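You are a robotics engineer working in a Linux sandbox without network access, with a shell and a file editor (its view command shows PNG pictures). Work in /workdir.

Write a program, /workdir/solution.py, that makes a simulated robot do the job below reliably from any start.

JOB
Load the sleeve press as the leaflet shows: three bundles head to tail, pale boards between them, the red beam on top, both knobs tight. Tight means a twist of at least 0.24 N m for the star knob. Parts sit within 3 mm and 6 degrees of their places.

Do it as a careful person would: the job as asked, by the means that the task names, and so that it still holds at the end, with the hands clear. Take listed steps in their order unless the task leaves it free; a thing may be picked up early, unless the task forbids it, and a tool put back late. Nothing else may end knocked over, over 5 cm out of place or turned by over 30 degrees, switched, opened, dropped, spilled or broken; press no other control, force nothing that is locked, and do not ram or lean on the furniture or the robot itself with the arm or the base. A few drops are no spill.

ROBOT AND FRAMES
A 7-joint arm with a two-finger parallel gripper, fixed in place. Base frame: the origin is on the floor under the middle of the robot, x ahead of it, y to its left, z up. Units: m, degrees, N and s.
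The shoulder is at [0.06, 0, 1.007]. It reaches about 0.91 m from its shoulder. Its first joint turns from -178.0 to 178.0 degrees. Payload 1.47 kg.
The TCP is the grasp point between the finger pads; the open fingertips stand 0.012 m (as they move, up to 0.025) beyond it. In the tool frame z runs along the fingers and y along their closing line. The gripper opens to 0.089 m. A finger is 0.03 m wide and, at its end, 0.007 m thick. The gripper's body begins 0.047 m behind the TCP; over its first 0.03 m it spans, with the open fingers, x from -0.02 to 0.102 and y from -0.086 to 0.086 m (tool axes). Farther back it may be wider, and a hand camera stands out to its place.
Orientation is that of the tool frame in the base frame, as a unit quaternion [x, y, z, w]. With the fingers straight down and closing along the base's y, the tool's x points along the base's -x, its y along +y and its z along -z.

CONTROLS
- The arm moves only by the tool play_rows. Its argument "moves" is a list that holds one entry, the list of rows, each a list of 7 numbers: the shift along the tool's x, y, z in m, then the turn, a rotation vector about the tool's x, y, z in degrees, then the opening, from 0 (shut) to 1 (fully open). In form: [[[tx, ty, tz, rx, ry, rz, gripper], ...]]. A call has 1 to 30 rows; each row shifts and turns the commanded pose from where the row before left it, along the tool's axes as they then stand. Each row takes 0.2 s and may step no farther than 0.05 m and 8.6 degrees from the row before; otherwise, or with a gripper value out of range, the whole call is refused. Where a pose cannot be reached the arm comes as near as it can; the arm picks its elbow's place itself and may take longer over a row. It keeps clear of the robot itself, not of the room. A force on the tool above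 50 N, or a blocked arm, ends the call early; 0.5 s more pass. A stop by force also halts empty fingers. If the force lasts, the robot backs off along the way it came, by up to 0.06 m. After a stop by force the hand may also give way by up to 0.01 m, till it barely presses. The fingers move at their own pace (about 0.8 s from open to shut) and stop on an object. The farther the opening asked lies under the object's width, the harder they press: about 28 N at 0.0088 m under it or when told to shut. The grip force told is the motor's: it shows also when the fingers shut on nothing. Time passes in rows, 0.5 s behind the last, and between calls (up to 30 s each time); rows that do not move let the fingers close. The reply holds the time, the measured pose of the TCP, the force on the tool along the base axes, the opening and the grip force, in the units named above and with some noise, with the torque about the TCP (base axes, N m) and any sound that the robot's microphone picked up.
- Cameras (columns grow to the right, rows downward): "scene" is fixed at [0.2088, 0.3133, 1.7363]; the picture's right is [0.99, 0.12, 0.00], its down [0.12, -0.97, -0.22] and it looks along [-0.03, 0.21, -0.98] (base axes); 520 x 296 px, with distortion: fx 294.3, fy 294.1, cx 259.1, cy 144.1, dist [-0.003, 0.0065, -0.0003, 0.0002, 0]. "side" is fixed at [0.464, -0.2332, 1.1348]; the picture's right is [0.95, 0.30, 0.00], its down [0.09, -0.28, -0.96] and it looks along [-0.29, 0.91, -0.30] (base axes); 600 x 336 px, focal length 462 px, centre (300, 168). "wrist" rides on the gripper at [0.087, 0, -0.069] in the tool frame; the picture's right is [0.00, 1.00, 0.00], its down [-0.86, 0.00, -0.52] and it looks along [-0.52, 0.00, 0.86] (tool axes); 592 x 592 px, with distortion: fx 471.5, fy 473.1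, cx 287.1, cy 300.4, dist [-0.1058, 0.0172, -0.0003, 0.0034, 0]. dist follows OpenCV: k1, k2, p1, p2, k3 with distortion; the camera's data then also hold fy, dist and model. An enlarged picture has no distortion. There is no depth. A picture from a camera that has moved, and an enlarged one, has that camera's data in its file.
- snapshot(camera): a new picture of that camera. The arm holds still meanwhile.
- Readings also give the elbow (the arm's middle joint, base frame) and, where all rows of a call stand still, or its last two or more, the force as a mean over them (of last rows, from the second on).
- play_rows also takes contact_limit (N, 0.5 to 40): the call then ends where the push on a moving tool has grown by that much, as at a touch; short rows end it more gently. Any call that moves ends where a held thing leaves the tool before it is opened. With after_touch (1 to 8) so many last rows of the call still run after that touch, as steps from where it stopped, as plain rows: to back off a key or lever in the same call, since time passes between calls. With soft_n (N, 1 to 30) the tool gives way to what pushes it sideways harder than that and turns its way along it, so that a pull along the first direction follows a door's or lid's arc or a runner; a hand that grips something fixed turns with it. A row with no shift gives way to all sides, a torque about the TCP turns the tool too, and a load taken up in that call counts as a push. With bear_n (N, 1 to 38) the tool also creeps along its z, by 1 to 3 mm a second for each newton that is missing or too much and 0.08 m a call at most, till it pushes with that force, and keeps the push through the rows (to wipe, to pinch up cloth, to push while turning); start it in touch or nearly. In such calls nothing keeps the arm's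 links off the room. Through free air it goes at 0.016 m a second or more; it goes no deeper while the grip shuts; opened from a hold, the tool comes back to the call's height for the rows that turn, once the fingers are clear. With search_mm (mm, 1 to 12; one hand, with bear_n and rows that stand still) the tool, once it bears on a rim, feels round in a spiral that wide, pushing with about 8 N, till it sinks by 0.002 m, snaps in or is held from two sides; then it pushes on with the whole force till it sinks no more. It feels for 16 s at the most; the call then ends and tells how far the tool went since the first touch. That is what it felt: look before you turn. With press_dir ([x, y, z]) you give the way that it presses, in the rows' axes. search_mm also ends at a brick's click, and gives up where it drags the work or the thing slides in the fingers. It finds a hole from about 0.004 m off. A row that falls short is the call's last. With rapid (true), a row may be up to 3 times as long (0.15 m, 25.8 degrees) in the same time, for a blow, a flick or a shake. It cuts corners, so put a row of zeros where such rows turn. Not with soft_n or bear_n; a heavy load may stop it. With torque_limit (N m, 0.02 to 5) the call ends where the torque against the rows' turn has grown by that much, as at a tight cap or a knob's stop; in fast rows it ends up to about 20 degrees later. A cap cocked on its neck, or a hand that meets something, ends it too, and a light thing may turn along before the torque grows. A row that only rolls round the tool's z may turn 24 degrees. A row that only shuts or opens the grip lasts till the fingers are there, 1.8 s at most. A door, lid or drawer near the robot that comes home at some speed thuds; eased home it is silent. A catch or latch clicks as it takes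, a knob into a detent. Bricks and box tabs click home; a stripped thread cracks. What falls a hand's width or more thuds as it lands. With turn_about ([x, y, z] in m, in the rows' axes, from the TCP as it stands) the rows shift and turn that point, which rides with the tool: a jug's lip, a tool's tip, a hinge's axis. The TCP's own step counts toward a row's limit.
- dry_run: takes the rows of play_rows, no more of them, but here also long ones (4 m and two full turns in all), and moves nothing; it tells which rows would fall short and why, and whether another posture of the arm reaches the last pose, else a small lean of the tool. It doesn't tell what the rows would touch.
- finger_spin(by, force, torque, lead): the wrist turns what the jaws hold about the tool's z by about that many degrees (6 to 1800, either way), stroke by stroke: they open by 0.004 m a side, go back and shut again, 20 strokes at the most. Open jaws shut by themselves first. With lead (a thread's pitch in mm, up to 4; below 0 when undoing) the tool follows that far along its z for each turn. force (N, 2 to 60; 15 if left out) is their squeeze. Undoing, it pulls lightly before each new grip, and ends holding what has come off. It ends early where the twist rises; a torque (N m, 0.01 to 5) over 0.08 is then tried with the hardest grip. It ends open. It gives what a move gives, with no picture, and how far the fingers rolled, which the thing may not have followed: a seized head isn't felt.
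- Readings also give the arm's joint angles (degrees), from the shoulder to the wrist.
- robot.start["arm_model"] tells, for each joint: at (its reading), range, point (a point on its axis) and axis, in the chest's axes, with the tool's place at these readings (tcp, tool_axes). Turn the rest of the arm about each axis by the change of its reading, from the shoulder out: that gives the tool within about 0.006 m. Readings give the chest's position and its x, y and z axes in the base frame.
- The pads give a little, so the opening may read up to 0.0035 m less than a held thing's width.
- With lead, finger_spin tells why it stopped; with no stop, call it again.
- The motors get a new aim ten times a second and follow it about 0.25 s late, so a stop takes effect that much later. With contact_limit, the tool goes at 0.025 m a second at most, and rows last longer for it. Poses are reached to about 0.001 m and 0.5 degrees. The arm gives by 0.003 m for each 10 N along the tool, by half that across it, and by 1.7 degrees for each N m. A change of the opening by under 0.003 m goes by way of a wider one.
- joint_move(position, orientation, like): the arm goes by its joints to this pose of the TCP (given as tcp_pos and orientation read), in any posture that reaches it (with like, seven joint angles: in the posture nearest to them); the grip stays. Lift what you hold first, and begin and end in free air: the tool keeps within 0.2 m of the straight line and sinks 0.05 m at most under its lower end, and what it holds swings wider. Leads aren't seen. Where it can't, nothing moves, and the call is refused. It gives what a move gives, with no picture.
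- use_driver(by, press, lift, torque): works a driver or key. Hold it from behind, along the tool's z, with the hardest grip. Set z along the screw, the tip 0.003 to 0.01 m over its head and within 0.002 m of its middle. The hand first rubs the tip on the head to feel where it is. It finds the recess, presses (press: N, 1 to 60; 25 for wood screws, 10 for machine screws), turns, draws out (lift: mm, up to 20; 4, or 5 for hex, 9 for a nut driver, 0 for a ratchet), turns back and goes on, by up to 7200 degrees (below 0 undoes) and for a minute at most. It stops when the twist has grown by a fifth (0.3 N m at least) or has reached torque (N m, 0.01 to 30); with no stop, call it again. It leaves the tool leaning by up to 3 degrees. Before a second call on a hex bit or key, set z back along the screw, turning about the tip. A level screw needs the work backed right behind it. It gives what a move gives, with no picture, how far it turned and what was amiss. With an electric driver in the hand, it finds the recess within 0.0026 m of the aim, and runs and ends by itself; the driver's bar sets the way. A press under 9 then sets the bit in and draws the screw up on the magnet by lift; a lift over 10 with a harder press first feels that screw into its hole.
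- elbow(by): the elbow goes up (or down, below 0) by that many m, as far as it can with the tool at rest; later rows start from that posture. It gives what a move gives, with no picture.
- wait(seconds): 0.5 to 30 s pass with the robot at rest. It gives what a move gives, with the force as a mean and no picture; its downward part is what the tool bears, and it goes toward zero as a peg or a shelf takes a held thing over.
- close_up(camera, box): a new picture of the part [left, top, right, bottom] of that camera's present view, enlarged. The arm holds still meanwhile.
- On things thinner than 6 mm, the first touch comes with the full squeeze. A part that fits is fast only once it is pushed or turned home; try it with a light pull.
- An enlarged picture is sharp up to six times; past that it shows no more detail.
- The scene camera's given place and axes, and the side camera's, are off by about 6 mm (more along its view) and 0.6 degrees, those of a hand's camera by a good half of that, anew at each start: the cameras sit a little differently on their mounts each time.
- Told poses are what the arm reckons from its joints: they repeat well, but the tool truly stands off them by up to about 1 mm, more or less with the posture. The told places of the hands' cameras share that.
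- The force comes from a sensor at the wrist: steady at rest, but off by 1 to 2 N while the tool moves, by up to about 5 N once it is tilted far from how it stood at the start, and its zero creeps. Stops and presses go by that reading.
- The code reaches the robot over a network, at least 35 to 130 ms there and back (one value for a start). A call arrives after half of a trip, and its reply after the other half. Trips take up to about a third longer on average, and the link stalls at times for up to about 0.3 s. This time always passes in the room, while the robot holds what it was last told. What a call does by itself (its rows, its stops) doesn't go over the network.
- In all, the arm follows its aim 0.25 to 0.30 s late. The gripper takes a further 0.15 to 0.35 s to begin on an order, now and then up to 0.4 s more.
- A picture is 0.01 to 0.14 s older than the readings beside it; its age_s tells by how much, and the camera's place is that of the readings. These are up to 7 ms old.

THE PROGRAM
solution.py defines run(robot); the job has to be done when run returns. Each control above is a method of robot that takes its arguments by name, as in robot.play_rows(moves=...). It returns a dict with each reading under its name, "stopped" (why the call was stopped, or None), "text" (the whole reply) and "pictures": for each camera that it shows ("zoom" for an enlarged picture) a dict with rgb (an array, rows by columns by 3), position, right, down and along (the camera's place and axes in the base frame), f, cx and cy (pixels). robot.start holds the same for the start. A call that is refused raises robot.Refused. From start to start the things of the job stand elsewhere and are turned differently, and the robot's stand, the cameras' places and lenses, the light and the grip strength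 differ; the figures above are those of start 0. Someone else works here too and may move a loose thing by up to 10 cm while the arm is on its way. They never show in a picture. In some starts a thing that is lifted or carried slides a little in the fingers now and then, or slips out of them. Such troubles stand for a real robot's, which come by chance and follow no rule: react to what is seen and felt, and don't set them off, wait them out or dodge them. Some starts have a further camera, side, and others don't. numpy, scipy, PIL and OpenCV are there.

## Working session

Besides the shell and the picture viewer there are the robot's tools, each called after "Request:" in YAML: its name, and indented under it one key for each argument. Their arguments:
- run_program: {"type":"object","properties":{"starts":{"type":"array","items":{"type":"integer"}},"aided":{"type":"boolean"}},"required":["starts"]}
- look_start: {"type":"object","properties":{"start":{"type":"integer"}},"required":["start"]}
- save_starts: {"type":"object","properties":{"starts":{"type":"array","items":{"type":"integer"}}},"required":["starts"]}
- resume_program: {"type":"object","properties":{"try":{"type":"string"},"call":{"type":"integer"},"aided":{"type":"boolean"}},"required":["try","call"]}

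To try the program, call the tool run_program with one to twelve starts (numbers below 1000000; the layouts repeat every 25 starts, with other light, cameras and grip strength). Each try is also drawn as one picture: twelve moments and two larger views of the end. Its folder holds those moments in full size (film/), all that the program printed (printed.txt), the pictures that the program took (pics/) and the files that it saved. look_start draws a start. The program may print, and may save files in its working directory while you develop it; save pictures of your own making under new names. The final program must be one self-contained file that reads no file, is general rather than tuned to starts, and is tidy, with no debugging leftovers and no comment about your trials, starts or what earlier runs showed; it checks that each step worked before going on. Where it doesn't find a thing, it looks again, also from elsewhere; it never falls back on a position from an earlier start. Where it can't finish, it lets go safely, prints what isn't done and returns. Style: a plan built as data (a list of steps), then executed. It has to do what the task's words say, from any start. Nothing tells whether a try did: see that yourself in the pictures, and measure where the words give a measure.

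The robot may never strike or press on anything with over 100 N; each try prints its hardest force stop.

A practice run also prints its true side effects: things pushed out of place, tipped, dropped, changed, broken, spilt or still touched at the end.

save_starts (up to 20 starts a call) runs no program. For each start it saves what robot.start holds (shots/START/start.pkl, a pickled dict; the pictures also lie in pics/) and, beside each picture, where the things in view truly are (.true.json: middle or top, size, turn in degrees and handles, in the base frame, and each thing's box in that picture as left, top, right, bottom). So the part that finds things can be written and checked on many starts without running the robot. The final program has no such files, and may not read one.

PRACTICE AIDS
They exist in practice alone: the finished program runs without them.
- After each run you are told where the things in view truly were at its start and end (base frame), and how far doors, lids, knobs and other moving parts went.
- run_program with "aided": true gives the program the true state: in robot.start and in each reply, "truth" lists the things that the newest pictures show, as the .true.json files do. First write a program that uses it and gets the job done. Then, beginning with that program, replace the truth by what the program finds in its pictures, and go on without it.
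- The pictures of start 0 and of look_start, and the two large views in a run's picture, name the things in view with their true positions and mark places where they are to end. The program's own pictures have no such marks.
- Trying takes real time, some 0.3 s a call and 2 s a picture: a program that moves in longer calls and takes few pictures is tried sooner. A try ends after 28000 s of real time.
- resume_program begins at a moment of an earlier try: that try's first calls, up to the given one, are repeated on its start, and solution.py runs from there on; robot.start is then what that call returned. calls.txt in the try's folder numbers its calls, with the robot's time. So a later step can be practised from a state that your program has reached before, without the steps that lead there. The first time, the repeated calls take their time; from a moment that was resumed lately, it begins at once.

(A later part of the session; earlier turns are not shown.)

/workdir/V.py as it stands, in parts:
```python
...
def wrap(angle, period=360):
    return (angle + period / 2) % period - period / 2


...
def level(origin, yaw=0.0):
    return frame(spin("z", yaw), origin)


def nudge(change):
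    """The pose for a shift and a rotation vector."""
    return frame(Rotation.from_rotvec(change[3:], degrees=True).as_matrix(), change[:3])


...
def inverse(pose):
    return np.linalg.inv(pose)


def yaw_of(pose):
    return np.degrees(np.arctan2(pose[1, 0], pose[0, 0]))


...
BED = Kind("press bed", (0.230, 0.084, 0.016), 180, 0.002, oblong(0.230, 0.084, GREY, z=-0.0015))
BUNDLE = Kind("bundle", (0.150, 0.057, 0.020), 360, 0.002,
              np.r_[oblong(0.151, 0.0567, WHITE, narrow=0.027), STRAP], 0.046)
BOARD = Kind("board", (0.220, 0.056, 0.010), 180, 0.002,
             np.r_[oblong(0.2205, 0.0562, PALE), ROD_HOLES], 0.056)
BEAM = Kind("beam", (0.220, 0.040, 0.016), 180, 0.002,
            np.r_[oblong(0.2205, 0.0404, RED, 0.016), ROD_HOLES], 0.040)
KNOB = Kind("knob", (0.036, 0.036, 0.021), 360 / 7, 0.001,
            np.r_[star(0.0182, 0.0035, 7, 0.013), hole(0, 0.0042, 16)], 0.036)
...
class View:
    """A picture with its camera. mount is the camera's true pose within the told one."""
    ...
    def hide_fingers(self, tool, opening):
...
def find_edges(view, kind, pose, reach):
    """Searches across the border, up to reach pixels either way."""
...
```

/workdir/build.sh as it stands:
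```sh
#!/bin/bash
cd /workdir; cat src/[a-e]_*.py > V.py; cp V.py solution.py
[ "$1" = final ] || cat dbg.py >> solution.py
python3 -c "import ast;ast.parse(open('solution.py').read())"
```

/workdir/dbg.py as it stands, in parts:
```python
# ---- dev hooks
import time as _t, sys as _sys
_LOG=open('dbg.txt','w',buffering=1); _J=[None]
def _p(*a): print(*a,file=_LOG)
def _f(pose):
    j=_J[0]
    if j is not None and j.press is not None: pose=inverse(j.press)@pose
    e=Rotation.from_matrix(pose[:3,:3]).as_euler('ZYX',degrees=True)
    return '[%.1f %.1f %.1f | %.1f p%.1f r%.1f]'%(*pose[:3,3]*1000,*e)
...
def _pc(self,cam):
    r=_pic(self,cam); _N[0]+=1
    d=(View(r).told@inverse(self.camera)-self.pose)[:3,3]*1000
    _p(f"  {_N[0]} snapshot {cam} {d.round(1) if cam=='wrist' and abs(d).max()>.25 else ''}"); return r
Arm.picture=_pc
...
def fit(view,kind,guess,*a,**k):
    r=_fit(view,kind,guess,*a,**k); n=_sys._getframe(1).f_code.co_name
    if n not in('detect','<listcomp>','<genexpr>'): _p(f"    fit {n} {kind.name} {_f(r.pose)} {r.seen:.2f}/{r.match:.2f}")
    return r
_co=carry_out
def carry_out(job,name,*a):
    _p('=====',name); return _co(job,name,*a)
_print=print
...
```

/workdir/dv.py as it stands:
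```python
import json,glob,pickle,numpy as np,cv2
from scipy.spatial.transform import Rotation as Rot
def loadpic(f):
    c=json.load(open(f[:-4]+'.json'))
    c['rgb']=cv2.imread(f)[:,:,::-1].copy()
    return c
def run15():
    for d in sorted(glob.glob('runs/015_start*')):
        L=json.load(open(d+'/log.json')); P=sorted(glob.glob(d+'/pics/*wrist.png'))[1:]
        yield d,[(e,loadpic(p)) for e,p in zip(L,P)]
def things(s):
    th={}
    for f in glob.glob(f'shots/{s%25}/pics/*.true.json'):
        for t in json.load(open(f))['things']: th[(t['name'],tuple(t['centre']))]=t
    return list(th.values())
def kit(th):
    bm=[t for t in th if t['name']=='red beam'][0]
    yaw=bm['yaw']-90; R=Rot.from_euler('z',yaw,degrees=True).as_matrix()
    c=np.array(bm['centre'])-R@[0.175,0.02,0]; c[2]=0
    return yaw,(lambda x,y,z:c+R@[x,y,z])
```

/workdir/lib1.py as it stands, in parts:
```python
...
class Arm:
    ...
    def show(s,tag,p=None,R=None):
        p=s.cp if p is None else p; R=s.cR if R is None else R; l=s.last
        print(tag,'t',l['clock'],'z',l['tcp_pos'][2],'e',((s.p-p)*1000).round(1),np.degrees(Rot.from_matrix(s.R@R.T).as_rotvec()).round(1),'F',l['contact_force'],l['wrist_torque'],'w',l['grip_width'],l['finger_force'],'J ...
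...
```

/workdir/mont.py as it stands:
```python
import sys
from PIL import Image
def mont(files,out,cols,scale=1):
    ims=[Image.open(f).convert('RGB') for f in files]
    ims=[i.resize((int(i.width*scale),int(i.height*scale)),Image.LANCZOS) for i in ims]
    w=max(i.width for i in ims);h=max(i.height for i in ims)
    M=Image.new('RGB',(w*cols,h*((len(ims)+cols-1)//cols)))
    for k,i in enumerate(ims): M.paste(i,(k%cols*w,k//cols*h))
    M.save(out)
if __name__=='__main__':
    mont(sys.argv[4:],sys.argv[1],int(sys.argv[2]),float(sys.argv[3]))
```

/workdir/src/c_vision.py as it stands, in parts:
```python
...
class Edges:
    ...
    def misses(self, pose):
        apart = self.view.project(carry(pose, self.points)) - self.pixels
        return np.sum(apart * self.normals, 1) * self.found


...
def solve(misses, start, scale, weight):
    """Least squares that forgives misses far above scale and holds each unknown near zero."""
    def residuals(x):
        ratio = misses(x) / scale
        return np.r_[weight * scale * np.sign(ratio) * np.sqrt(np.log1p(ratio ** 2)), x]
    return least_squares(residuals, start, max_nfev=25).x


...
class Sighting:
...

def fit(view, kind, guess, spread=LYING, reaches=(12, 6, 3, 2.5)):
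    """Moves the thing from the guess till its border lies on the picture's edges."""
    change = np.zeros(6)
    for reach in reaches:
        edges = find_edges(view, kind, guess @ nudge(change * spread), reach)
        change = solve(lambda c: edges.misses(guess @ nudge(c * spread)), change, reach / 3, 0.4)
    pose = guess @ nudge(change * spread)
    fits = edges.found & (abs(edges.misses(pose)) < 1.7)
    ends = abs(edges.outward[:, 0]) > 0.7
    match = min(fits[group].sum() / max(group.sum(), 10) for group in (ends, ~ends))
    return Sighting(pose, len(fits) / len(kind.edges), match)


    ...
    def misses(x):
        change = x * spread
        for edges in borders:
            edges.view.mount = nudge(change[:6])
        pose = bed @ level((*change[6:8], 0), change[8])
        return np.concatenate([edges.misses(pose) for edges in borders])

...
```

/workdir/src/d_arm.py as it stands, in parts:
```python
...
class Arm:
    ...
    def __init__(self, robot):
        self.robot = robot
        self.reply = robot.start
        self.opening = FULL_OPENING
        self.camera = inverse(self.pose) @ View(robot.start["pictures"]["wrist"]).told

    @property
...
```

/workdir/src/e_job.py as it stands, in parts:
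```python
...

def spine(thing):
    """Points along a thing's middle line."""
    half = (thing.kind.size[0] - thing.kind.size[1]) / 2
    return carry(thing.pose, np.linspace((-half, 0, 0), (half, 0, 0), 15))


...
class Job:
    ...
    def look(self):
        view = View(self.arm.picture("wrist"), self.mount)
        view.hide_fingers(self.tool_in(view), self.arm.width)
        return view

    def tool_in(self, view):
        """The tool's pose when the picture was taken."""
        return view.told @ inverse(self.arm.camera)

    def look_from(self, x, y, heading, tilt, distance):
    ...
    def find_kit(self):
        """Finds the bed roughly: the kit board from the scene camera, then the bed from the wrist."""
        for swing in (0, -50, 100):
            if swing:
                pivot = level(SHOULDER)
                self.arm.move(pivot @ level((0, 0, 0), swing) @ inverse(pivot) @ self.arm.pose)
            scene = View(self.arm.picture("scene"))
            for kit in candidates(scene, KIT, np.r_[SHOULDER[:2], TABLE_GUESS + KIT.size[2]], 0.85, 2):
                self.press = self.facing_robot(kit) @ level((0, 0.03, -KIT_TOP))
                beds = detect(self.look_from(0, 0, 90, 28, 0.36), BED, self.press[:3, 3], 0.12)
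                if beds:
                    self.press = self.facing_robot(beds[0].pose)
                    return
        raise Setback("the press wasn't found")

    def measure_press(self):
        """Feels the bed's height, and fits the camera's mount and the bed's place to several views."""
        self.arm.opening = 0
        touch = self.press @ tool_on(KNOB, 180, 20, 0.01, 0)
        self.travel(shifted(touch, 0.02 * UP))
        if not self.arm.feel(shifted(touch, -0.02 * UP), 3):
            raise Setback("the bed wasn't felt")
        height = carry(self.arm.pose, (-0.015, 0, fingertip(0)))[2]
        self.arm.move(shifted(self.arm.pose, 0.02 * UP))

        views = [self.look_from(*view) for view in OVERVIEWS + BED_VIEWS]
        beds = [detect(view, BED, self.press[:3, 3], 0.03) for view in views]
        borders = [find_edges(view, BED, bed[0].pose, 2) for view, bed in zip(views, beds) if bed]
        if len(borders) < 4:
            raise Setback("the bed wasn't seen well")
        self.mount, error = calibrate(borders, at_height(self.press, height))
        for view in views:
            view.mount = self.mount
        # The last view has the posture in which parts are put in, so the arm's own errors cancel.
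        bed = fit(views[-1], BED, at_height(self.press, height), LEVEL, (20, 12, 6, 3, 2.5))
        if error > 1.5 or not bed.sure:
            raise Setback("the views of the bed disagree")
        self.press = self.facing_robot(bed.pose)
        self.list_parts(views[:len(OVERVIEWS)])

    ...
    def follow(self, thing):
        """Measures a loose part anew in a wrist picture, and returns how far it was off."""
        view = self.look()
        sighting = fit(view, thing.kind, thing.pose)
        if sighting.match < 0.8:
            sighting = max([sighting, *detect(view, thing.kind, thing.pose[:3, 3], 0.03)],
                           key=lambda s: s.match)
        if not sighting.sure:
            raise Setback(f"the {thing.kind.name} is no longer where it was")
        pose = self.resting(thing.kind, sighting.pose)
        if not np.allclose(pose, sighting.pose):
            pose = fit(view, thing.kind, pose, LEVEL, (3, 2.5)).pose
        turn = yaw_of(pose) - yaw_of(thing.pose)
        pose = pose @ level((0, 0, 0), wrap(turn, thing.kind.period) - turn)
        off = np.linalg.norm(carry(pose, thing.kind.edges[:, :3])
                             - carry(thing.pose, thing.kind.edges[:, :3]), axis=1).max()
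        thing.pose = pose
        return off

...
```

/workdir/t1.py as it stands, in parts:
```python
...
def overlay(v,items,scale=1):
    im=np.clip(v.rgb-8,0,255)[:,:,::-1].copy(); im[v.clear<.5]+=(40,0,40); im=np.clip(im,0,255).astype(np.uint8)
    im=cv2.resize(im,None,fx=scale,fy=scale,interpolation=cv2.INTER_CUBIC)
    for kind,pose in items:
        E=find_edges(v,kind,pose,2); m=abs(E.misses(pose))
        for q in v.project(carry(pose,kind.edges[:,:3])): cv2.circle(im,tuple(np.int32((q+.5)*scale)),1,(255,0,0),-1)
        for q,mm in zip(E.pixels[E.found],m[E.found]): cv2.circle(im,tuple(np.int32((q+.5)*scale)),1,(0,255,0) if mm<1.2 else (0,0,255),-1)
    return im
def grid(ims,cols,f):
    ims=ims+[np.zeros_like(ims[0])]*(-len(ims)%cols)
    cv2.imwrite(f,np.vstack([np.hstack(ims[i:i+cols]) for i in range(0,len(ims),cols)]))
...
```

```bash
cd /workdir && python3 - <<'E'
import re
p='src/e_job.py'; s=open(p).read()
s=s.replace('''        view.hide_fingers(self.tool_in(view), self.arm.width)
        return view

    def tool_in(self, view):
        """The tool's pose when the picture was taken."""
        return view.told @ inverse(self.arm.camera)
''','''        view.hide_fingers(self.arm.pose, self.arm.width)
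        return view
''')
s=s.replace("self.tool_in(view)","self.arm.pose")
s=s.replace("borders = [find_edges(view, BED, bed[0].pose, 2) for view, bed in zip(views, beds) if bed]",
"""borders = [find_edges(view, BED, aligned(bed[0].pose, self.press, BED), 2)
                   for view, bed in zip(views, beds) if bed]""")
s=s.replace('''        turn = yaw_of(pose) - yaw_of(thing.pose)
        pose = pose @ level((0, 0, 0), wrap(turn, thing.kind.period) - turn)
''','''        pose = aligned(pose, thing.pose, thing.kind)
''')
s=s.replace('''def spine(thing):''','''def aligned(pose, other, kind):
    """Of the poses in which the thing looks the same, the one nearest to the other."""
    turn = yaw_of(pose) - yaw_of(other)
    return pose @ level((0, 0, 0), wrap(turn, kind.period) - turn)


def spine(thing):''')
open(p,'w').write(s)
p='src/d_arm.py'; s=open(p).read()
s=s.replace('''        self.camera = inverse(self.pose) @ View(robot.start["pictures"]["wrist"]).told\n''','')
open(p,'w').write(s)
p='dbg.py'; s=open(p).read()
s=s.replace('''    d=(View(r).told@inverse(self.camera)-self.pose)[:3,3]*1000
    _p(f"  {_N[0]} snapshot {cam} {d.round(1) if cam=='wrist' and abs(d).max()>.25 else ''}"); return r''','''    d=(inverse(self.pose)@View(r).told)[:3,3]*1000
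    _p(f"  {_N[0]} snapshot {cam} {d.round(1) if cam=='wrist' else ''}"); return r''')
open(p,'w').write(s)
E
./build.sh; cat runs/018_start4/dbg.txt | cut -c1-220 | head -40
```

```text
===== find the press
  1 snapshot scene 
  2 t8 move<travel<travel 30  [0.5 -69.2 257.8 | h90.0 t27.9] w88.8 F[0.0, 0.0, -0.3] J[12, -15, 27, 130, -16, 43, 51] S0.388 
  3 snapshot wrist [ 0.4 -1.1  0.1]
===== measure the press
  4 t12 move<travel<travel 16  [-3.7 -0.0 156.8 | h-179.9 t20.2] w0.0 F[-0.1, 0.0, -0.2] J[19, 12, 5, 114, 23, 48, -80] S0.454 
  5 t14 move<travel<travel 5  [-2.8 -0.7 47.2 | h179.7 t19.6] w0.0 F[0.0, 0.1, 0.0] J[21, 22, 5, 118, 29, 34, -88] S0.434 
  6 t15 feel<measure_press 9 {'contact_limit': 3} [-4.1 -0.2 31.1 | h179.7 t19.6] w0.0 F[0.2, 0.1, 0.0] J[20, 25, 6, 118, 30, 32, -88] S0.434 stopped in row 6: the force on the tool changed by as much as was asked; the c
  7 t16 move<measure_press 2  [-3.8 0.1 50.9 | h-179.8 t20.2] w0.0 F[-0.3, 0.2, -0.2] J[20, 22, 6, 118, 29, 35, -88] S0.435 
  8 t19 move<travel<travel 7  [-3.9 -0.1 156.9 | h-179.9 t20.1] w88.8 F[0.1, 0.1, -0.2] J[20, 12, 5, 114, 23, 48, -80] S0.454 
  9 t22 move<travel<travel 15  [-170.4 -101.8 297.1 | h89.9 t27.5] w88.8 F[0.0, -0.1, -0.3] J[41, 7, 18, 99, -30, 62, 70] S0.506 
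  10 snapshot wrist [ 0.4 -1.2  0. ]
  11 t26 move<travel<travel 13  [170.3 -101.5 296.3 | h90.1 t27.9] w88.8 F[0.2, 0.2, -0.2] J[32, -40, -11, 145, -22, 50, 33] S0.315 
  12 snapshot wrist [ 0.5 -1.   0.3]
  13 t28 move<travel<travel 10  [-45.6 -43.6 177.8 | h44.9 t28.2] w88.8 F[0.2, -0.1, -0.4] J[30, 14, 19, 107, -36, 66, 111] S0.477 
  14 snapshot wrist [-0.1 -0.9 -0.2]
  15 t32 move<travel<travel 16  [27.7 -27.3 185.6 | h135.2 t20.0] w88.8 F[0.1, 0.2, -0.2] J[20, -4, 7, 130, 12, 34, -27] S0.386 
  16 snapshot wrist [ 0.7 -0.8  0.3]
  17 t36 move<travel<travel 14  [18.1 15.5 177.3 | h-139.9 t15.1] w88.8 F[0.0, 0.2, 0.1] J[14, 20, 8, 96, 12, 70, -112] S0.522 
  18 snapshot wrist [ 0.7 -0.1  0.1]
  19 t38 move<travel<travel 8  [39.5 -0.1 174.8 | h179.8 t20.0] w88.8 F[0.1, 0.1, 0.0] J[14, 8, 5, 115, 23, 52, -84] S0.447 
  20 snapshot wrist [ 0.8 -0.3 -0.1]
    fit measure_press press bed [-0.0 1.7 3.0 | 0.3 p0.0 r0.0] 1.00/0.88
!!! measure the press: the views of the bed disagree
  21 t42 free_hand<recover<carry_out wait {'seconds': 0.5} [39.3 -0.2 174.8 | h179.8 t20.0] w88.8 F[0.0, 0.2, -0.1] J[14, 8, 5, 115, 23, 52, -84] S0.447 
  22 t43 move<free_hand<recover 2  [39.4 -0.2 174.8 | h179.8 t20.0] w88.8 F[0.0, 0.2, 0.0] J[14, 8, 5, 115, 23, 52, -84] S0.447 
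  23 t46 move<travel<travel 15  [-169.7 -101.7 296.5 | h89.9 t27.8] w88.8 F[0.1, 0.0, 0.1] J[32, 8, 28, 100, -31, 62, 72] S0.504 
  24 snapshot wrist [ 0.6 -0.9  0.2]
  25 t50 move<travel<travel 13  [169.7 -103.0 297.9 | h90.1 t28.1] w88.8 F[0.1, 0.2, -0.2] J[26, -40, -6, 145, -18, 49, 30] S0.315 
  26 snapshot wrist [ 0.7 -1.2 -0.1]
> list_parts bundle[-188.9 -149.3 4.0 | 3.2 p0.0 r0.0] board[-176.8 19.2 4.0 | 90.3 p0.0 r0.0] board[-261.9 18.9 4.0 | -89.9 p0.0 r0.0] bundle[191.7 -147.4 4.0 | 4.1 p0.0 r0.0] beam[176.1 20.8 10.0 | 90.2 p0.0 r0.0] bund
  27 t59 move<travel<travel 16  [-4.3 1.0 156.1 | h-179.9 t20.0] w0.0 F[0.0, 0.2, -0.3] J[61, 16, -40, 112, 36, 53, -89] S0.456 
  28 t61 move<travel<travel 5  [-2.6 -0.4 47.9 | h-179.9 t20.0] w0.0 F[0.1, 0.4, -0.1] J[55, 26, -32, 116, 50, 43, -101] S0.434 
  29 t63 feel<measure_press 10 {'contact_limit': 3} [-3.0 1.0 30.8 | h-179.9 t20.0] w0.0 F[-0.3, -0.1, 0.5] J[55, 29, -32, 116, 53, 42, -104] S0.435 stopped in row 6: the force on the tool changed by as much as was asked
  30 t64 move<measure_press 2  [-4.0 0.5 51.0 | h-179.9 t20.0] w0.0 F[-0.1, 0.4, -0.1] J[56, 26, -33, 116, 50, 44, -101] S0.435 
  31 t66 move<travel<travel 7  [-3.1 0.5 156.5 | h179.8 t20.0] w88.8 F[-0.1, 0.3, -0.3] J[59, 15, -38, 112, 35, 53, -88] S0.455 
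  32 t70 move<travel<travel 15  [-169.7 -102.4 298.1 | h90.0 t27.8] w88.8 F[0.1, 0.2, -0.4] J[88, 7, -32, 101, -22, 59, 66] S0.503 
  33 snapshot wrist [ 0.1 -0.8 -0.1]
  34 t73 move<travel<travel 13  [170.1 -102.1 298.2 | h90.1 t28.4] w88.8 F[-0.2, -0.1, -0.5] J[69, -51, -35, 142, -50, 66, 54] S0.315 
  35 snapshot wrist [ 0.5 -1.   0.2]
```

View /workdir/start0/pics/000_scene.png

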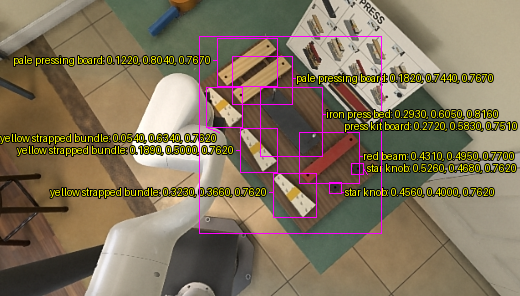

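Request:
run_program:
  starts: [4]

```text
start 4: the program ran to its end; ended at 210 s after 106 calls; force stops 0; side effects: none; picture: runs/019_start4/film.png
truly, at the start (base frame, m): yellow strapped bundle middle [0.387, 0.46, 0.762], turned -87.0 degrees; pale pressing board middle [0.555, 0.532, 0.767], turned 0.0 degrees; yellow strapped bundle middle [0.387, 0.27, 0.762], turned -92.0 degrees; pale pressing board middle [0.555, 0.447, 0.767], turned 0.0 degrees; yellow strapped bundle middle [0.387, 0.08, 0.762], turned -86.0 degrees; red beam middle [0.555, 0.095, 0.77], turned 0.0 degrees; star knob middle [0.505, 0.01, 0.762], turned -90.0 degrees; star knob middle [0.59, 0.01, 0.762], turned -90.0 degrees; iron press bed middle [0.535, 0.27, 0.816], turned -90.0 degrees; press kit board middle [0.505, 0.27, 0.751], turned -90.0 degrees
truly, at the end (base frame, m): yellow strapped bundle middle [0.387, 0.46, 0.762], turned -87.0 degrees; pale pressing board middle [0.555, 0.532, 0.767], turned 0.0 degrees; yellow strapped bundle middle [0.387, 0.27, 0.762], turned -92.0 degrees; pale pressing board middle [0.555, 0.447, 0.767], turned 0.0 degrees; yellow strapped bundle middle [0.387, 0.08, 0.762], turned -86.0 degrees; red beam middle [0.555, 0.095, 0.77], turned 0.0 degrees; star knob middle [0.505, 0.01, 0.762], turned -90.0 degrees; star knob middle [0.59, 0.01, 0.762], turned -90.0 degrees; press kit board middle [0.505, 0.27, 0.751], turned -90.0 degrees; iron press bed middle [0.535, 0.27, 0.816], turned -90.0 degrees
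lay the first bundle, wide end to the right: the bundle is no longer where it was
lay the first bundle, wide end to the right: the bundle is no longer where it was
lay the first bundle, wide end to the right: the bundle is no longer where it was
lay the first bundle, wide end to the right: the bundle is no longer where it was
lay the first bundle, wide end to the right: the bundle is no longer where it was
lay the first bundle, wide end to the right: the bundle is no longer where it was
Not done: lay the first bundle, wide end to the right; lay the first board; lay the second bundle, wide end to the left; lay the second board; lay the third bundle, wide end to the right; lay the red beam; screw on the left knob; screw on the right knob; tighten the right knob; tighten the left knob; check the right knob; check the left knob; take the hand away
```

```bash
cd /workdir && cut -c1-250 runs/019_start4/dbg.txt | sed -n '20,50p'; ls runs/019_start4/pics | head -20
```

```text
  18 snapshot wrist [ 85.9   0.  -69.2]
  19 t39 move<travel<travel 8  [39.6 -0.4 174.1 | h179.8 t19.8] w88.8 F[0.0, 0.2, -0.1] J[14, 8, 6, 116, 23, 52, -84] S0.447 
  20 snapshot wrist [ 86.2   0.1 -69. ]
    fit measure_press press bed [-1.3 1.3 3.0 | 0.3 p-0.0 r0.0] 1.00/0.92
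> list_parts bundle[-189.6 -148.0 4.0 | 3.0 p0.0 r0.0] board[-176.9 20.6 4.0 | -90.0 p0.0 r0.0] board[-261.8 20.6 4.0 | -90.0 p0.0 r0.0] bundle[190.8 -147.9 4.0 | 4.0 p0.0 r0.0] beam[176.0 20.6 10.0 | 89.9 p0.0 r0.0] bundle[1.0 -147.8 4.0 | -2.0 p0.0
> measure_press press [534.6 270.6 767.7] -89.89 mount [ 1.5 -1.5 -2.8] [ 0.   -0.31 -0.31]
===== lay the first bundle, wide end to the right
  21 t50 move<travel<travel 10  [-186.0 -147.6 157.8 | h-176.8 t13.2] w61.6 F[-0.1, 0.1, 0.0] J[34, 14, 18, 111, 6, 46, -45] S0.467 
  22 t52 move<travel<travel 3  [-186.0 -147.4 112.7 | h-177.3 t12.8] w61.6 F[0.0, 0.1, 0.0] J[38, 17, 15, 114, 6, 40, -45] S0.456 
  23 snapshot wrist [ 86.    0.  -68.9]
    fit follow bundle [-189.7 -148.1 4.9 | 3.0 p0.2 r-0.0] 1.00/1.00
    fit follow bundle [-189.3 -148.2 4.0 | 3.0 p-0.0 r-0.0] 1.00/0.83
> follow bundle [-189.3 -148.2 4.0 | 3.0 p-0.0 r-0.0] off 0.3
  24 t53 move<pick<fetch 4  [-185.2 -148.6 48.2 | h-176.9 t13.0] w61.6 F[-0.1, 0.2, -0.1] J[38, 24, 15, 117, 5, 31, -46] S0.445 
  25 snapshot wrist [ 85.9   0.1 -69. ]
    fit follow bundle [-189.8 -147.9 5.1 | 2.8 p0.2 r-0.0] 1.00/0.78
    fit follow bundle [-189.1 -148.2 4.0 | 3.0 p-0.0 r-0.0] 1.00/0.92
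> follow bundle [-189.1 -148.2 4.0 | 3.0 p-0.0 r-0.0] off 0.3
  26 t55 move<pick<fetch 2  [-185.1 -147.2 40.6 | h-176.9 t13.0] w61.6 F[0.1, 0.2, -0.1] J[38, 25, 15, 117, 5, 30, -46] S0.445 
  27 t57 feel<pick<fetch 7 {'contact_limit': 5} [-185.6 -148.3 13.4 | h-176.9 t13.0] w61.6 F[0.0, 0.1, -0.1] J[38, 28, 15, 117, 4, 26, -46] S0.444 
  28 snapshot wrist [ 86.3   0.1 -69.4]
    fit follow bundle [-189.7 -147.7 5.4 | 3.0 p-0.1 r-0.0] 0.74/0.56
!!! lay the first bundle, wide end to the right: the bundle is no longer where it was
  29 t58 free_hand<recover<carry_out wait {'seconds': 0.5} [-185.7 -148.2 13.5 | h-176.9 t13.0] w61.6 F[-0.1, 0.2, -0.1] J[38, 28, 15, 117, 4, 26, -46] S0.444 
  30 t61 move<free_hand<recover 11  [-185.3 -148.9 157.1 | h-176.9 t13.1] w61.6 F[0.0, 0.2, -0.2] J[36, 13, 17, 112, 6, 46, -45] S0.465 
  31 t65 move<travel<travel 17  [-169.5 -102.2 297.6 | h89.8 t28.4] w88.8 F[0.2, 0.1, -0.3] J[46, 6, 13, 100, -29, 61, 70] S0.504 
  32 snapshot wrist [ 86.9   0.7 -68.9]
  33 t69 move<travel<travel 13  [169.7 -101.6 296.6 | h89.9 t27.9] w88.8 F[0.1, 0.0, -0.2] J[37, -40, -14, 144, -25, 52, 36] S0.319 
  34 snapshot wrist [ 87.    0.5 -69. ]
> list_parts bundle[-189.6 -147.9 4.0 | 3.0 p0.0 r0.0] board[-176.8 20.6 4.0 | -90.0 p0.0 r0.0] board[-261.7 20.6 4.0 | -90.0 p0.0 r0.0] bundle[190.9 -147.8 4.0 | 4.0 p0.0 r0.0] beam[176.1 20.6 10.0 | 89.9 p0.0 r0.0] bundle[0.8 -147.7 4.0 | -2.0 p0.0
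  35 t78 move<travel<travel 17  [-185.3 -149.9 156.3 | h-176.7 t13.2] w61.6 F[0.1, 0.2, -0.2] J[78, 14, -28, 111, 21, 48, -55] S0.466 
000_scene.json
000_scene.png
000_side.json
000_side.png
000_wrist.json
000_wrist.png
001_scene.json
001_scene.png
004_wrist.json
004_wrist.png
013_wrist.json
013_wrist.png
015_wrist.json
015_wrist.png
018_wrist.json
018_wrist.png
020_wrist.json
020_wrist.png
023_wrist.json
023_wrist.png
```

```bash
cd /workdir && python3 - <<'E'
p='dbg.py'; s=open(p).read()
s=s.replace('''    if n not in('detect','<listcomp>','<genexpr>'): _p(f"    fit {n} {kind.name} {_f(r.pose)} {r.seen:.2f}/{r.match:.2f}")
''','''    if n not in('detect','<listcomp>','<genexpr>'):
        j=_J[0]; _FN[0]+=1
        _p(f"    fit#{_FN[0]} {n} {kind.name} {_f(r.pose)} {r.seen:.2f}/{r.match:.2f}")
        with open('fits.pkl','ab') as f: _pk.dump(dict(i=_FN[0],n=n,told=view.told,mount=view.mount,kind=kind.name,guess=guess,a=a,pose=r.pose,tool=j.arm.pose,w=j.arm.width,press=j.press),f)
''')
s=s.replace("import time as _t, sys as _sys","import time as _t, sys as _sys, pickle as _pk\n_FN=[0]")
open(p,'w').write(s)
E
cat > fv.py <<'E'
"""python3 fv.py RUN i j k ... : overlay of logged fits"""
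import sys,pickle
from dv import *
from V import *
from t1 import overlay,grid
KINDS={k.name:k for k in (BED,BUNDLE,BOARD,BEAM,KNOB)}
def fits(d):
    out=[]
    with open(d+'/fits.pkl','rb') as f:
        while True:
            try: out.append(pickle.load(f))
            except EOFError: return out
_C={}
def picof(d,e):
    if d not in _C: _C[d]=[(f,np.array(json.load(open(f))['position'])) for f in sorted(glob.glob(d+'/pics/*wrist.json'))]
    f=min(_C[d],key=lambda a:np.linalg.norm(a[1]-e['told'][:3,3]))[0]
    return f[:-5]+'.png'
def viewof(d,e):
    v=View(loadpic(picof(d,e)),e['mount']); v.hide_fingers(e['tool'],e['w']); return v
if __name__=='__main__':
    d=glob.glob('runs/'+sys.argv[1]+'*')[0]; F={e['i']:e for e in fits(d)}
    ims=[overlay(viewof(d,F[int(i)]),[(KINDS[F[int(i)]['kind']],F[int(i)]['pose'])]) for i in sys.argv[2:]]
    grid(ims,min(3,len(ims)),'/tmp/m.png')
E
python3 mont.py /tmp/m.png 3 1 runs/019_start4/pics/0{27,29,32}_wrist.png; ls runs/019_start4/pics | sed -n '20,34p'
```

```text
023_wrist.png
025_wrist.json
025_wrist.png
029_wrist.json
029_wrist.png
031_wrist.json
031_wrist.png
035_wrist.json
035_wrist.png
040_wrist.json
040_wrist.png
042_wrist.json
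042_wrist.png
046_wrist.json
046_wrist.pngTraceback (most recent call last):
  File "/workdir/mont.py", line 11, in <module>
    mont(sys.argv[4:],sys.argv[1],int(sys.argv[2]),float(sys.argv[3]))
    ~~~~^^^^^^^^^^^^^^^^^^^^^^^^^^^^^^^^^^^^^^^^^^^^^^^^^^^^^^^^^^^^^^
  File "/workdir/mont.py", line 4, in mont
    ims=[Image.open(f).convert('RGB') for f in files]
         ~~~~~~~~~~^^^
    fp = builtins.open(filename, "rb")
FileNotFoundError: [Errno 2] No such file or directory: 'runs/019_start4/pics/027_wrist.png'
```

```bash
cd /workdir && python3 mont.py /tmp/m.png 3 1 runs/019_start4/pics/0{29,31,35}_wrist.png
```

```text
(no output)
```

View /tmp/m.png

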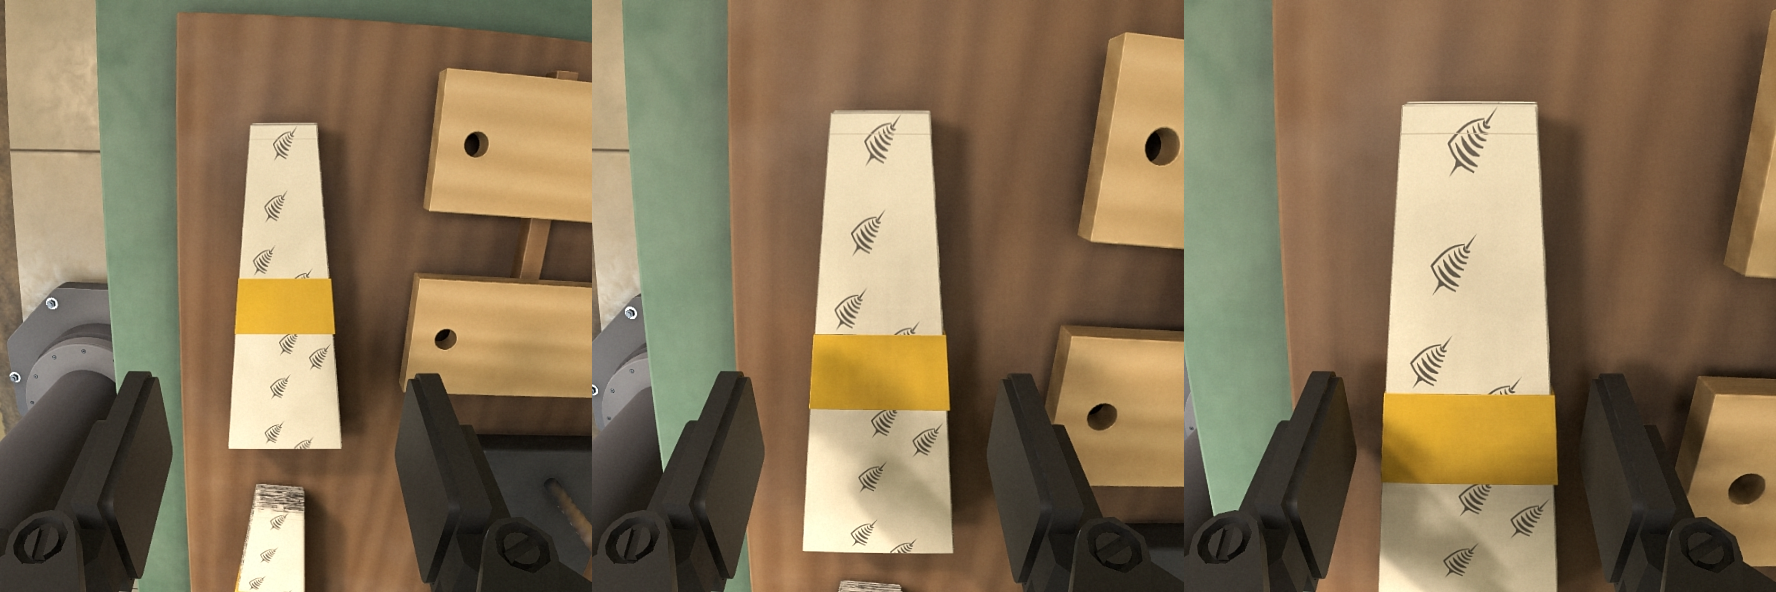

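```bash
cd /workdir && python3 - <<'E'
p='src/c_vision.py'; s=open(p).read()
s=s.replace('''    change = np.zeros(6)
    for reach in reaches:
        edges = find_edges(view, kind, guess @ nudge(change * spread), reach)
        change = solve(lambda c: edges.misses(guess @ nudge(c * spread)), change, reach / 3, 0.4)
    pose = guess @ nudge(change * spread)
    fits = edges.found & (abs(edges.misses(pose)) < 1.7)
''','''    tolerance = max(1.7, 0.0008 * view.focal[0] / np.linalg.norm((view.pose - guess)[:3, 3]))
    change = np.zeros(6)
    for reach in np.maximum(reaches, np.ceil(tolerance + 0.5)):
        edges = find_edges(view, kind, guess @ nudge(change * spread), reach)
        change = solve(lambda c: edges.misses(guess @ nudge(c * spread)), change, reach / 3, 0.4)
    pose = guess @ nudge(change * spread)
    fits = edges.found & (abs(edges.misses(pose)) < tolerance)
''')
s=s.replace("reaches=(12, 6, 3, 2.5)","reaches=(12, 6, 3, 3)")
open(p,'w').write(s)
p='src/e_job.py'; s=open(p).read()
s=s.replace("3, 2.5)","3, 3)")
open(p,'w').write(s)
E
./build.sh
```

```text
(no output)
```

Request:
run_program:
  starts: [4]

```text
start 4: the program ran to its end; ended at 920 s after 361 calls; force stops 0; side effects: none; picture: runs/020_start4/film.png
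truly, at the start (base frame, m): yellow strapped bundle middle [0.387, 0.46, 0.762], turned -87.0 degrees; pale pressing board middle [0.555, 0.532, 0.767], turned 0.0 degrees; yellow strapped bundle middle [0.387, 0.27, 0.762], turned -92.0 degrees; pale pressing board middle [0.555, 0.447, 0.767], turned 0.0 degrees; yellow strapped bundle middle [0.387, 0.08, 0.762], turned -86.0 degrees; red beam middle [0.555, 0.095, 0.77], turned 0.0 degrees; star knob middle [0.505, 0.01, 0.762], turned -90.0 degrees; star knob middle [0.59, 0.01, 0.762], turned -90.0 degrees; iron press bed middle [0.535, 0.27, 0.816], turned -90.0 degrees; press kit board middle [0.505, 0.27, 0.751], turned -90.0 degrees
truly, at the end (base frame, m): yellow strapped bundle middle [0.535, 0.271, 0.778], turned -90.0 degrees; pale pressing board middle [0.536, 0.271, 0.823], turned 90.0 degrees; yellow strapped bundle middle [0.535, 0.271, 0.808], turned 90.0 degrees; pale pressing board middle [0.536, 0.272, 0.793], turned 90.0 degrees; yellow strapped bundle middle [0.536, 0.273, 0.838], turned -90.0 degrees; red beam middle [0.534, 0.272, 0.856], turned 90.0 degrees; star knob middle [0.535, 0.364, 0.875], turned 30.0 degrees; star knob middle [0.534, 0.176, 0.875], turned -25.0 degrees; iron press bed middle [0.535, 0.27, 0.816], turned -90.0 degrees; press kit board middle [0.505, 0.27, 0.751], turned -90.0 degrees; press leaflet middle [0.817, 0.142, 0.873], turned -95.0 degrees
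lay the first board: the board stopped 90 mm above its place
lay the red beam: the beam can't be made out in the fingers
lay the red beam: the beam can't be made out in the fingers
lay the red beam: the beam can't be made out in the fingers
The press is loaded and both knobs are tight.
```

View /workdir/runs/020_start4/film.png

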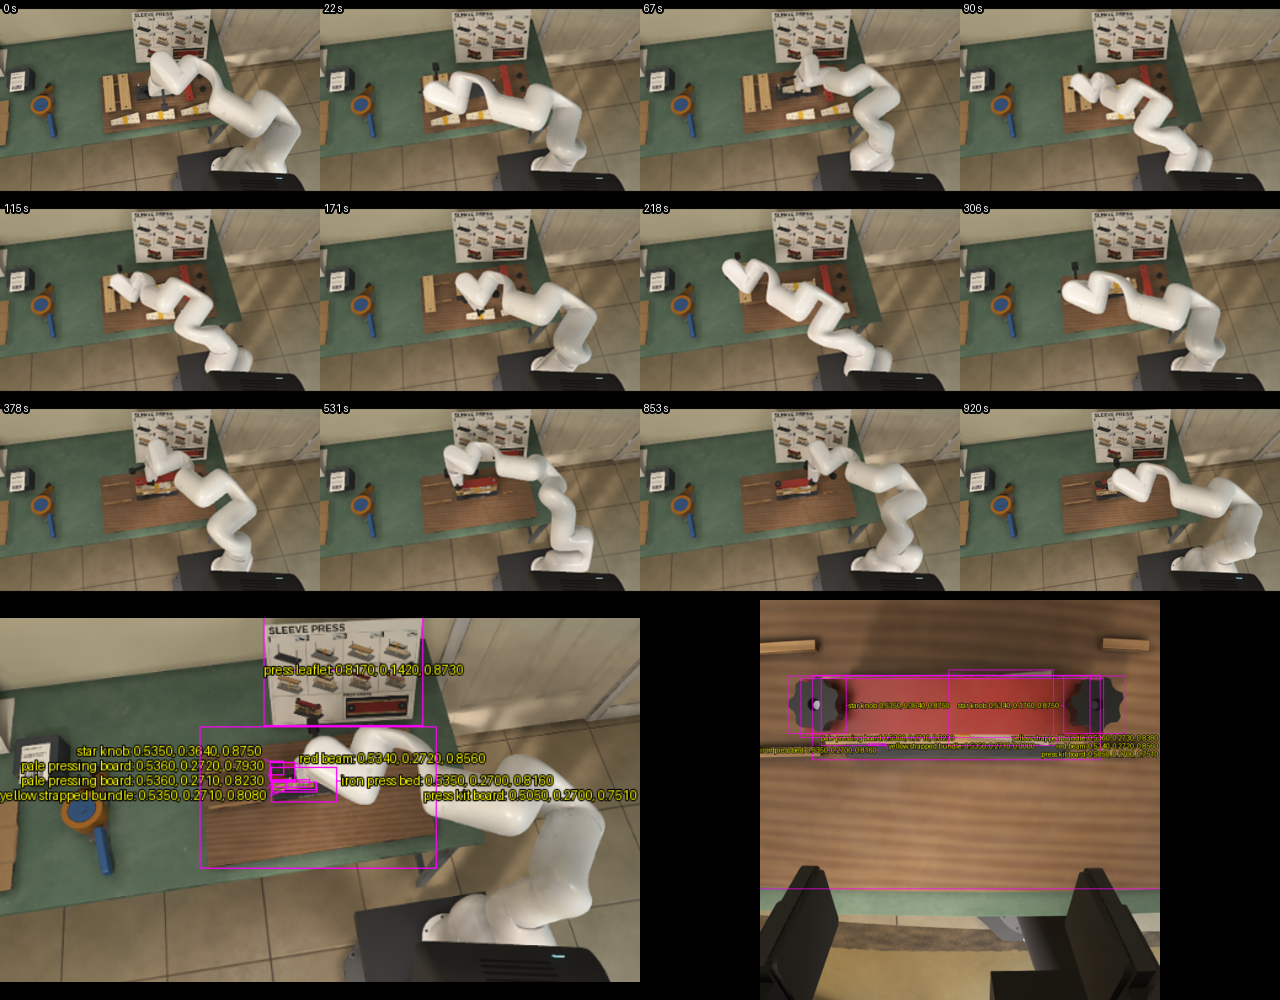

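```bash
cd /workdir && cat > show.sh <<'E'
#!/bin/bash
# show.sh RUN from to [width] : compact log lines
d=$(ls -d runs/$1*|head -1)
sed -n "$2,$3p" $d/dbg.txt | grep -v ' snapshot ' | sed -e 's/ J\[[^]]*\]//; s/ S0\.[0-9]*//; s/move<travel<travel/trav/; s/the force on the tool changed by as much as was asked; the calls* ends* here/TOUCH/' | cut -c1-${4:-170}
E
chmod +x show.sh; grep -n '=====\|!!!' runs/020_start4/dbg.txt; ./show.sh 020 24 100
```

```text
1:===== find the press
5:===== measure the press
26:===== lay the first bundle, wide end to the right
70:===== lay the first board
102:!!! lay the first board: the board stopped 90 mm above its place
154:===== lay the second bundle, wide end to the left
193:===== lay the second board
232:===== lay the third bundle, wide end to the right
271:===== lay the red beam
295:!!! lay the red beam: the beam can't be made out in the fingers
331:!!! lay the red beam: the beam can't be made out in the fingers
368:!!! lay the red beam: the beam can't be made out in the fingers
420:===== screw on the left knob
460:===== screw on the right knob
508:===== tighten the right knob
519:===== tighten the left knob
528:===== check the right knob
539:===== check the left knob
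549:===== take the hand away
554:!!! The press is loaded and both knobs are tight.
> list_parts bundle[-189.3 -148.5 4.0 | 3.0 p0.0 r0.0] board[-176.6 20.0 4.0 | -89.9 p0.0 r0.0] board[-261.4 20.0 4.0 | -90.0 p0.0 r0.0] bundle[190.8 -148.1 4.0 | 4.0 p0.
> measure_press press [535.  270.7 767.6] -89.98 mount [ 1.5 -2.  -2.9] [-0.08 -0.32 -0.24]
===== lay the first bundle, wide end to the right
  21 t49 trav 11  [-186.0 -148.7 156.9 | h-177.1 t13.0] w61.6 F[0.0, 0.1, -0.2] 
  22 t50 trav 3  [-184.9 -148.3 113.3 | h-177.0 t12.8] w61.6 F[0.0, 0.1, -0.1] 
    fit#2 follow bundle [-189.7 -148.7 4.8 | 3.0 p0.0 r0.0] 1.00/0.97
    fit#3 follow bundle [-189.3 -148.7 4.0 | 3.1 p-0.0 r0.0] 1.00/0.99
> follow bundle [-189.3 -148.7 4.0 | 3.1 p-0.0 r0.0] off 0.2
  24 t52 move<pick<fetch 4  [-185.8 -148.5 47.3 | h-176.9 t13.0] w61.6 F[-0.1, 0.1, -0.2] 
    fit#4 follow bundle [-189.8 -148.7 4.9 | 2.9 p0.1 r-0.0] 1.00/0.92
    fit#5 follow bundle [-189.2 -148.8 4.0 | 3.0 p-0.0 r0.0] 1.00/0.82
> follow bundle [-189.2 -148.8 4.0 | 3.0 p-0.0 r0.0] off 0.3
  26 t53 move<pick<fetch 2  [-184.6 -148.4 41.6 | h-176.9 t13.0] w61.6 F[0.2, 0.2, -0.2] 
  27 t55 feel<pick<fetch 7 {'contact_limit': 5} [-185.4 -148.1 13.0 | h-176.9 t13.0] w61.6 F[0.1, 0.2, -0.1] 
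    fit#6 follow bundle [-189.8 -148.5 5.1 | 3.0 p-0.3 r-0.0] 0.74/0.75
    fit#7 follow bundle [-189.1 -148.8 4.0 | 3.0 p-0.0 r-0.0] 0.74/0.95
> follow bundle [-189.1 -148.8 4.0 | 3.0 p-0.0 r-0.0] off 0.1
  29 t58 grip<pick<fetch 2  [-185.5 -148.0 13.5 | h-176.9 t13.0] w45.6 F[0.0, 0.1, 2.3] 
  30 t60 move<pick<fetch 5  [-185.9 -148.4 24.5 | h-176.9 t13.0] w45.6 F[0.0, 0.2, -0.7] 
  31 t62 trav 8  [-185.8 -148.6 157.4 | h-176.9 t13.0] w45.6 F[0.0, 0.2, -0.7] 
  32 t64 trav 10  [4.2 0.4 156.3 | h-179.9 t13.2] w45.6 F[0.0, 0.2, -0.6] 
    fit#8 measure_held bundle [-0.5 -0.5 148.2 | 0.0 p-0.3 r0.1] 0.55/0.57
> measure_held bundle [-0.6 0.4 148.1 | 0.4 p-1.1 r0.1] in hand [ 2.8 -0.   9. ]
  34 t67 move<settle<line_up 5  [4.4 -0.8 40.4 | h179.7 t14.2] w45.6 F[0.2, 0.2, -0.6] 
  35 t68 move<settle<line_up 2  [5.3 0.1 39.9 | h179.7 t14.2] w45.6 F[0.0, 0.2, -0.5] 
  36 t69 move<settle<line_up 2  [4.4 0.0 39.3 | h179.7 t14.2] w45.6 F[0.0, 0.2, -0.5] 
  37 t70 move<settle<line_up 2  [5.2 -0.2 40.4 | h179.7 t14.9] w45.6 F[0.1, 0.2, -0.6] 
    fit#9 measure_held bundle [0.3 0.1 32.4 | -0.2 p1.0 r-0.3] 0.55/0.83
> measure_held bundle [0.3 0.1 32.4 | -0.2 p1.0 r-0.3] in hand [2.7 0.3 9. ]
  39 t72 move<settle<line_up 2  [5.1 -0.2 40.4 | h179.7 t13.8] w45.6 F[0.1, 0.3, -0.6] 
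  40 t73 move<settle<line_up 2  [5.0 -0.2 40.3 | h179.7 t13.8] w45.6 F[0.1, 0.2, -0.6] 
    fit#10 measure_held bundle [0.6 0.0 32.0 | -0.2 p0.1 r-0.0] 0.55/0.80
> measure_held bundle [0.6 0.0 32.0 | -0.2 p0.1 r-0.0] in hand [2.3 0.2 9.1]
  42 t75 feel<lower 5 {'contact_limit': 4} [3.9 0.1 29.5 | h-179.9 t13.5] w45.6 F[-0.1, -0.1, 0.7] stopped in row 5: the force on the tool changed by as much as was asked
> lower short 1.2 [-0.4 0.3 21.2 | 0.2 p-0.3 r-0.2]
  43 t76 grip<let_go<stack_up 2  [3.9 0.1 29.5 | h-179.9 t13.5] w60.0 F[0.1, 0.3, -0.1] 
  44 t78 move<let_go<stack_up 5  [4.1 0.5 59.3 | h-179.9 t13.5] w60.0 F[0.0, 0.3, -0.1] 
  45 t79 move<stack_up<carry_out 5  [4.6 0.1 157.5 | h-179.9 t13.5] w60.0 F[0.1, 0.2, -0.2] 
    fit#11 stack_up bundle [-0.4 0.1 21.1 | 0.1 p-0.1 r-0.0] 1.00/1.00
===== lay the first board
  47 t83 trav 15  [-178.2 39.9 157.0 | h90.0 t20.0] w72.1 F[0.1, 0.0, -0.1] 
  48 t84 trav 3  [-175.1 40.9 113.1 | h90.0 t20.0] w72.1 F[0.0, 0.1, 0.0] 
    fit#12 follow board [-176.6 19.5 3.6 | -90.0 p-0.2 r0.0] 1.00/0.95
    fit#13 follow board [-176.6 19.5 4.0 | -90.0 p0.0 r0.0] 1.00/0.95
> follow board [-176.6 19.5 4.0 | -90.0 p0.0 r0.0] off 0.6
  50 t86 move<pick<fetch 4  [-176.5 39.8 49.7 | h90.1 t20.0] w72.1 F[0.2, 0.0, -0.2] 
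    fit#14 follow board [-176.7 19.6 3.5 | -90.0 p0.1 r0.0] 0.65/0.94
    fit#15 follow board [-176.7 19.5 4.0 | -90.0 p-0.0 r0.0] 0.65/0.94
> follow board [-176.7 19.5 4.0 | -90.0 p-0.0 r0.0] off 0.1
  52 t88 move<pick<fetch 2  [-176.8 40.1 41.3 | h90.1 t20.0] w72.1 F[0.0, 0.1, -0.1] 
  53 t90 feel<pick<fetch 7 {'contact_limit': 5} [-176.8 40.0 13.5 | h90.0 t20.0] w72.1 F[0.0, 0.1, -0.1] 
    fit#16 follow board [-176.7 19.5 3.5 | -90.0 p0.1 r0.0] 0.56/0.94
    fit#17 follow board [-176.7 19.4 4.0 | -90.0 p-0.0 r0.0] 0.56/0.94
> follow board [-176.7 19.4 4.0 | -90.0 p-0.0 r0.0] off 0.1
  55 t92 grip<pick<fetch 2  [-176.9 40.1 13.9 | h90.0 t20.0] w56.0 F[0.0, -0.2, -0.1] 
  56 t94 move<pick<fetch 5  [-176.7 40.0 25.9 | h90.0 t20.0] w56.0 F[0.1, 0.2, -1.1] 
  57 t96 trav 8  [-177.6 40.3 156.8 | h90.0 t20.0] w56.0 F[0.2, 0.2, -1.0] 
  58 t99 trav 14  [-20.0 0.6 157.7 | h-179.9 t20.2] w56.0 F[0.1, 0.1, -0.7] 
    fit#18 measure_held board [0.9 0.2 147.3 | 0.2 p-0.2 r-0.3] 0.43/0.96
> measure_held board [0.9 0.2 147.3 | 0.2 p-0.2 r-0.3] in hand [-23.2  -0.5   2.5]
  60 t101 move<settle<line_up 2  [-21.2 0.1 135.9 | h-180.0 t20.2] w56.0 F[-0.1, 0.1, -0.8] 
  61 t102 move<settle<line_up 2  [-21.1 0.3 136.7 | h-180.0 t20.2] w56.0 F[0.0, 0.1, -0.9] 
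    fit#19 measure_held board [-0.1 0.6 126.5 | 0.1 p-0.3 r0.2] 0.43/0.94
> measure_held board [-0.1 0.6 126.5 | 0.1 p-0.3 r0.2] in hand [-23.2   0.2   2.3]
  63 t103 feel<lower 22 {'contact_limit': 4} [-20.8 0.3 130.3 | h-180.0 t20.2] w56.0 F[0.1, 0.2, -1.0] stopped in row 3: the force on the tool changed by as much as was a
```

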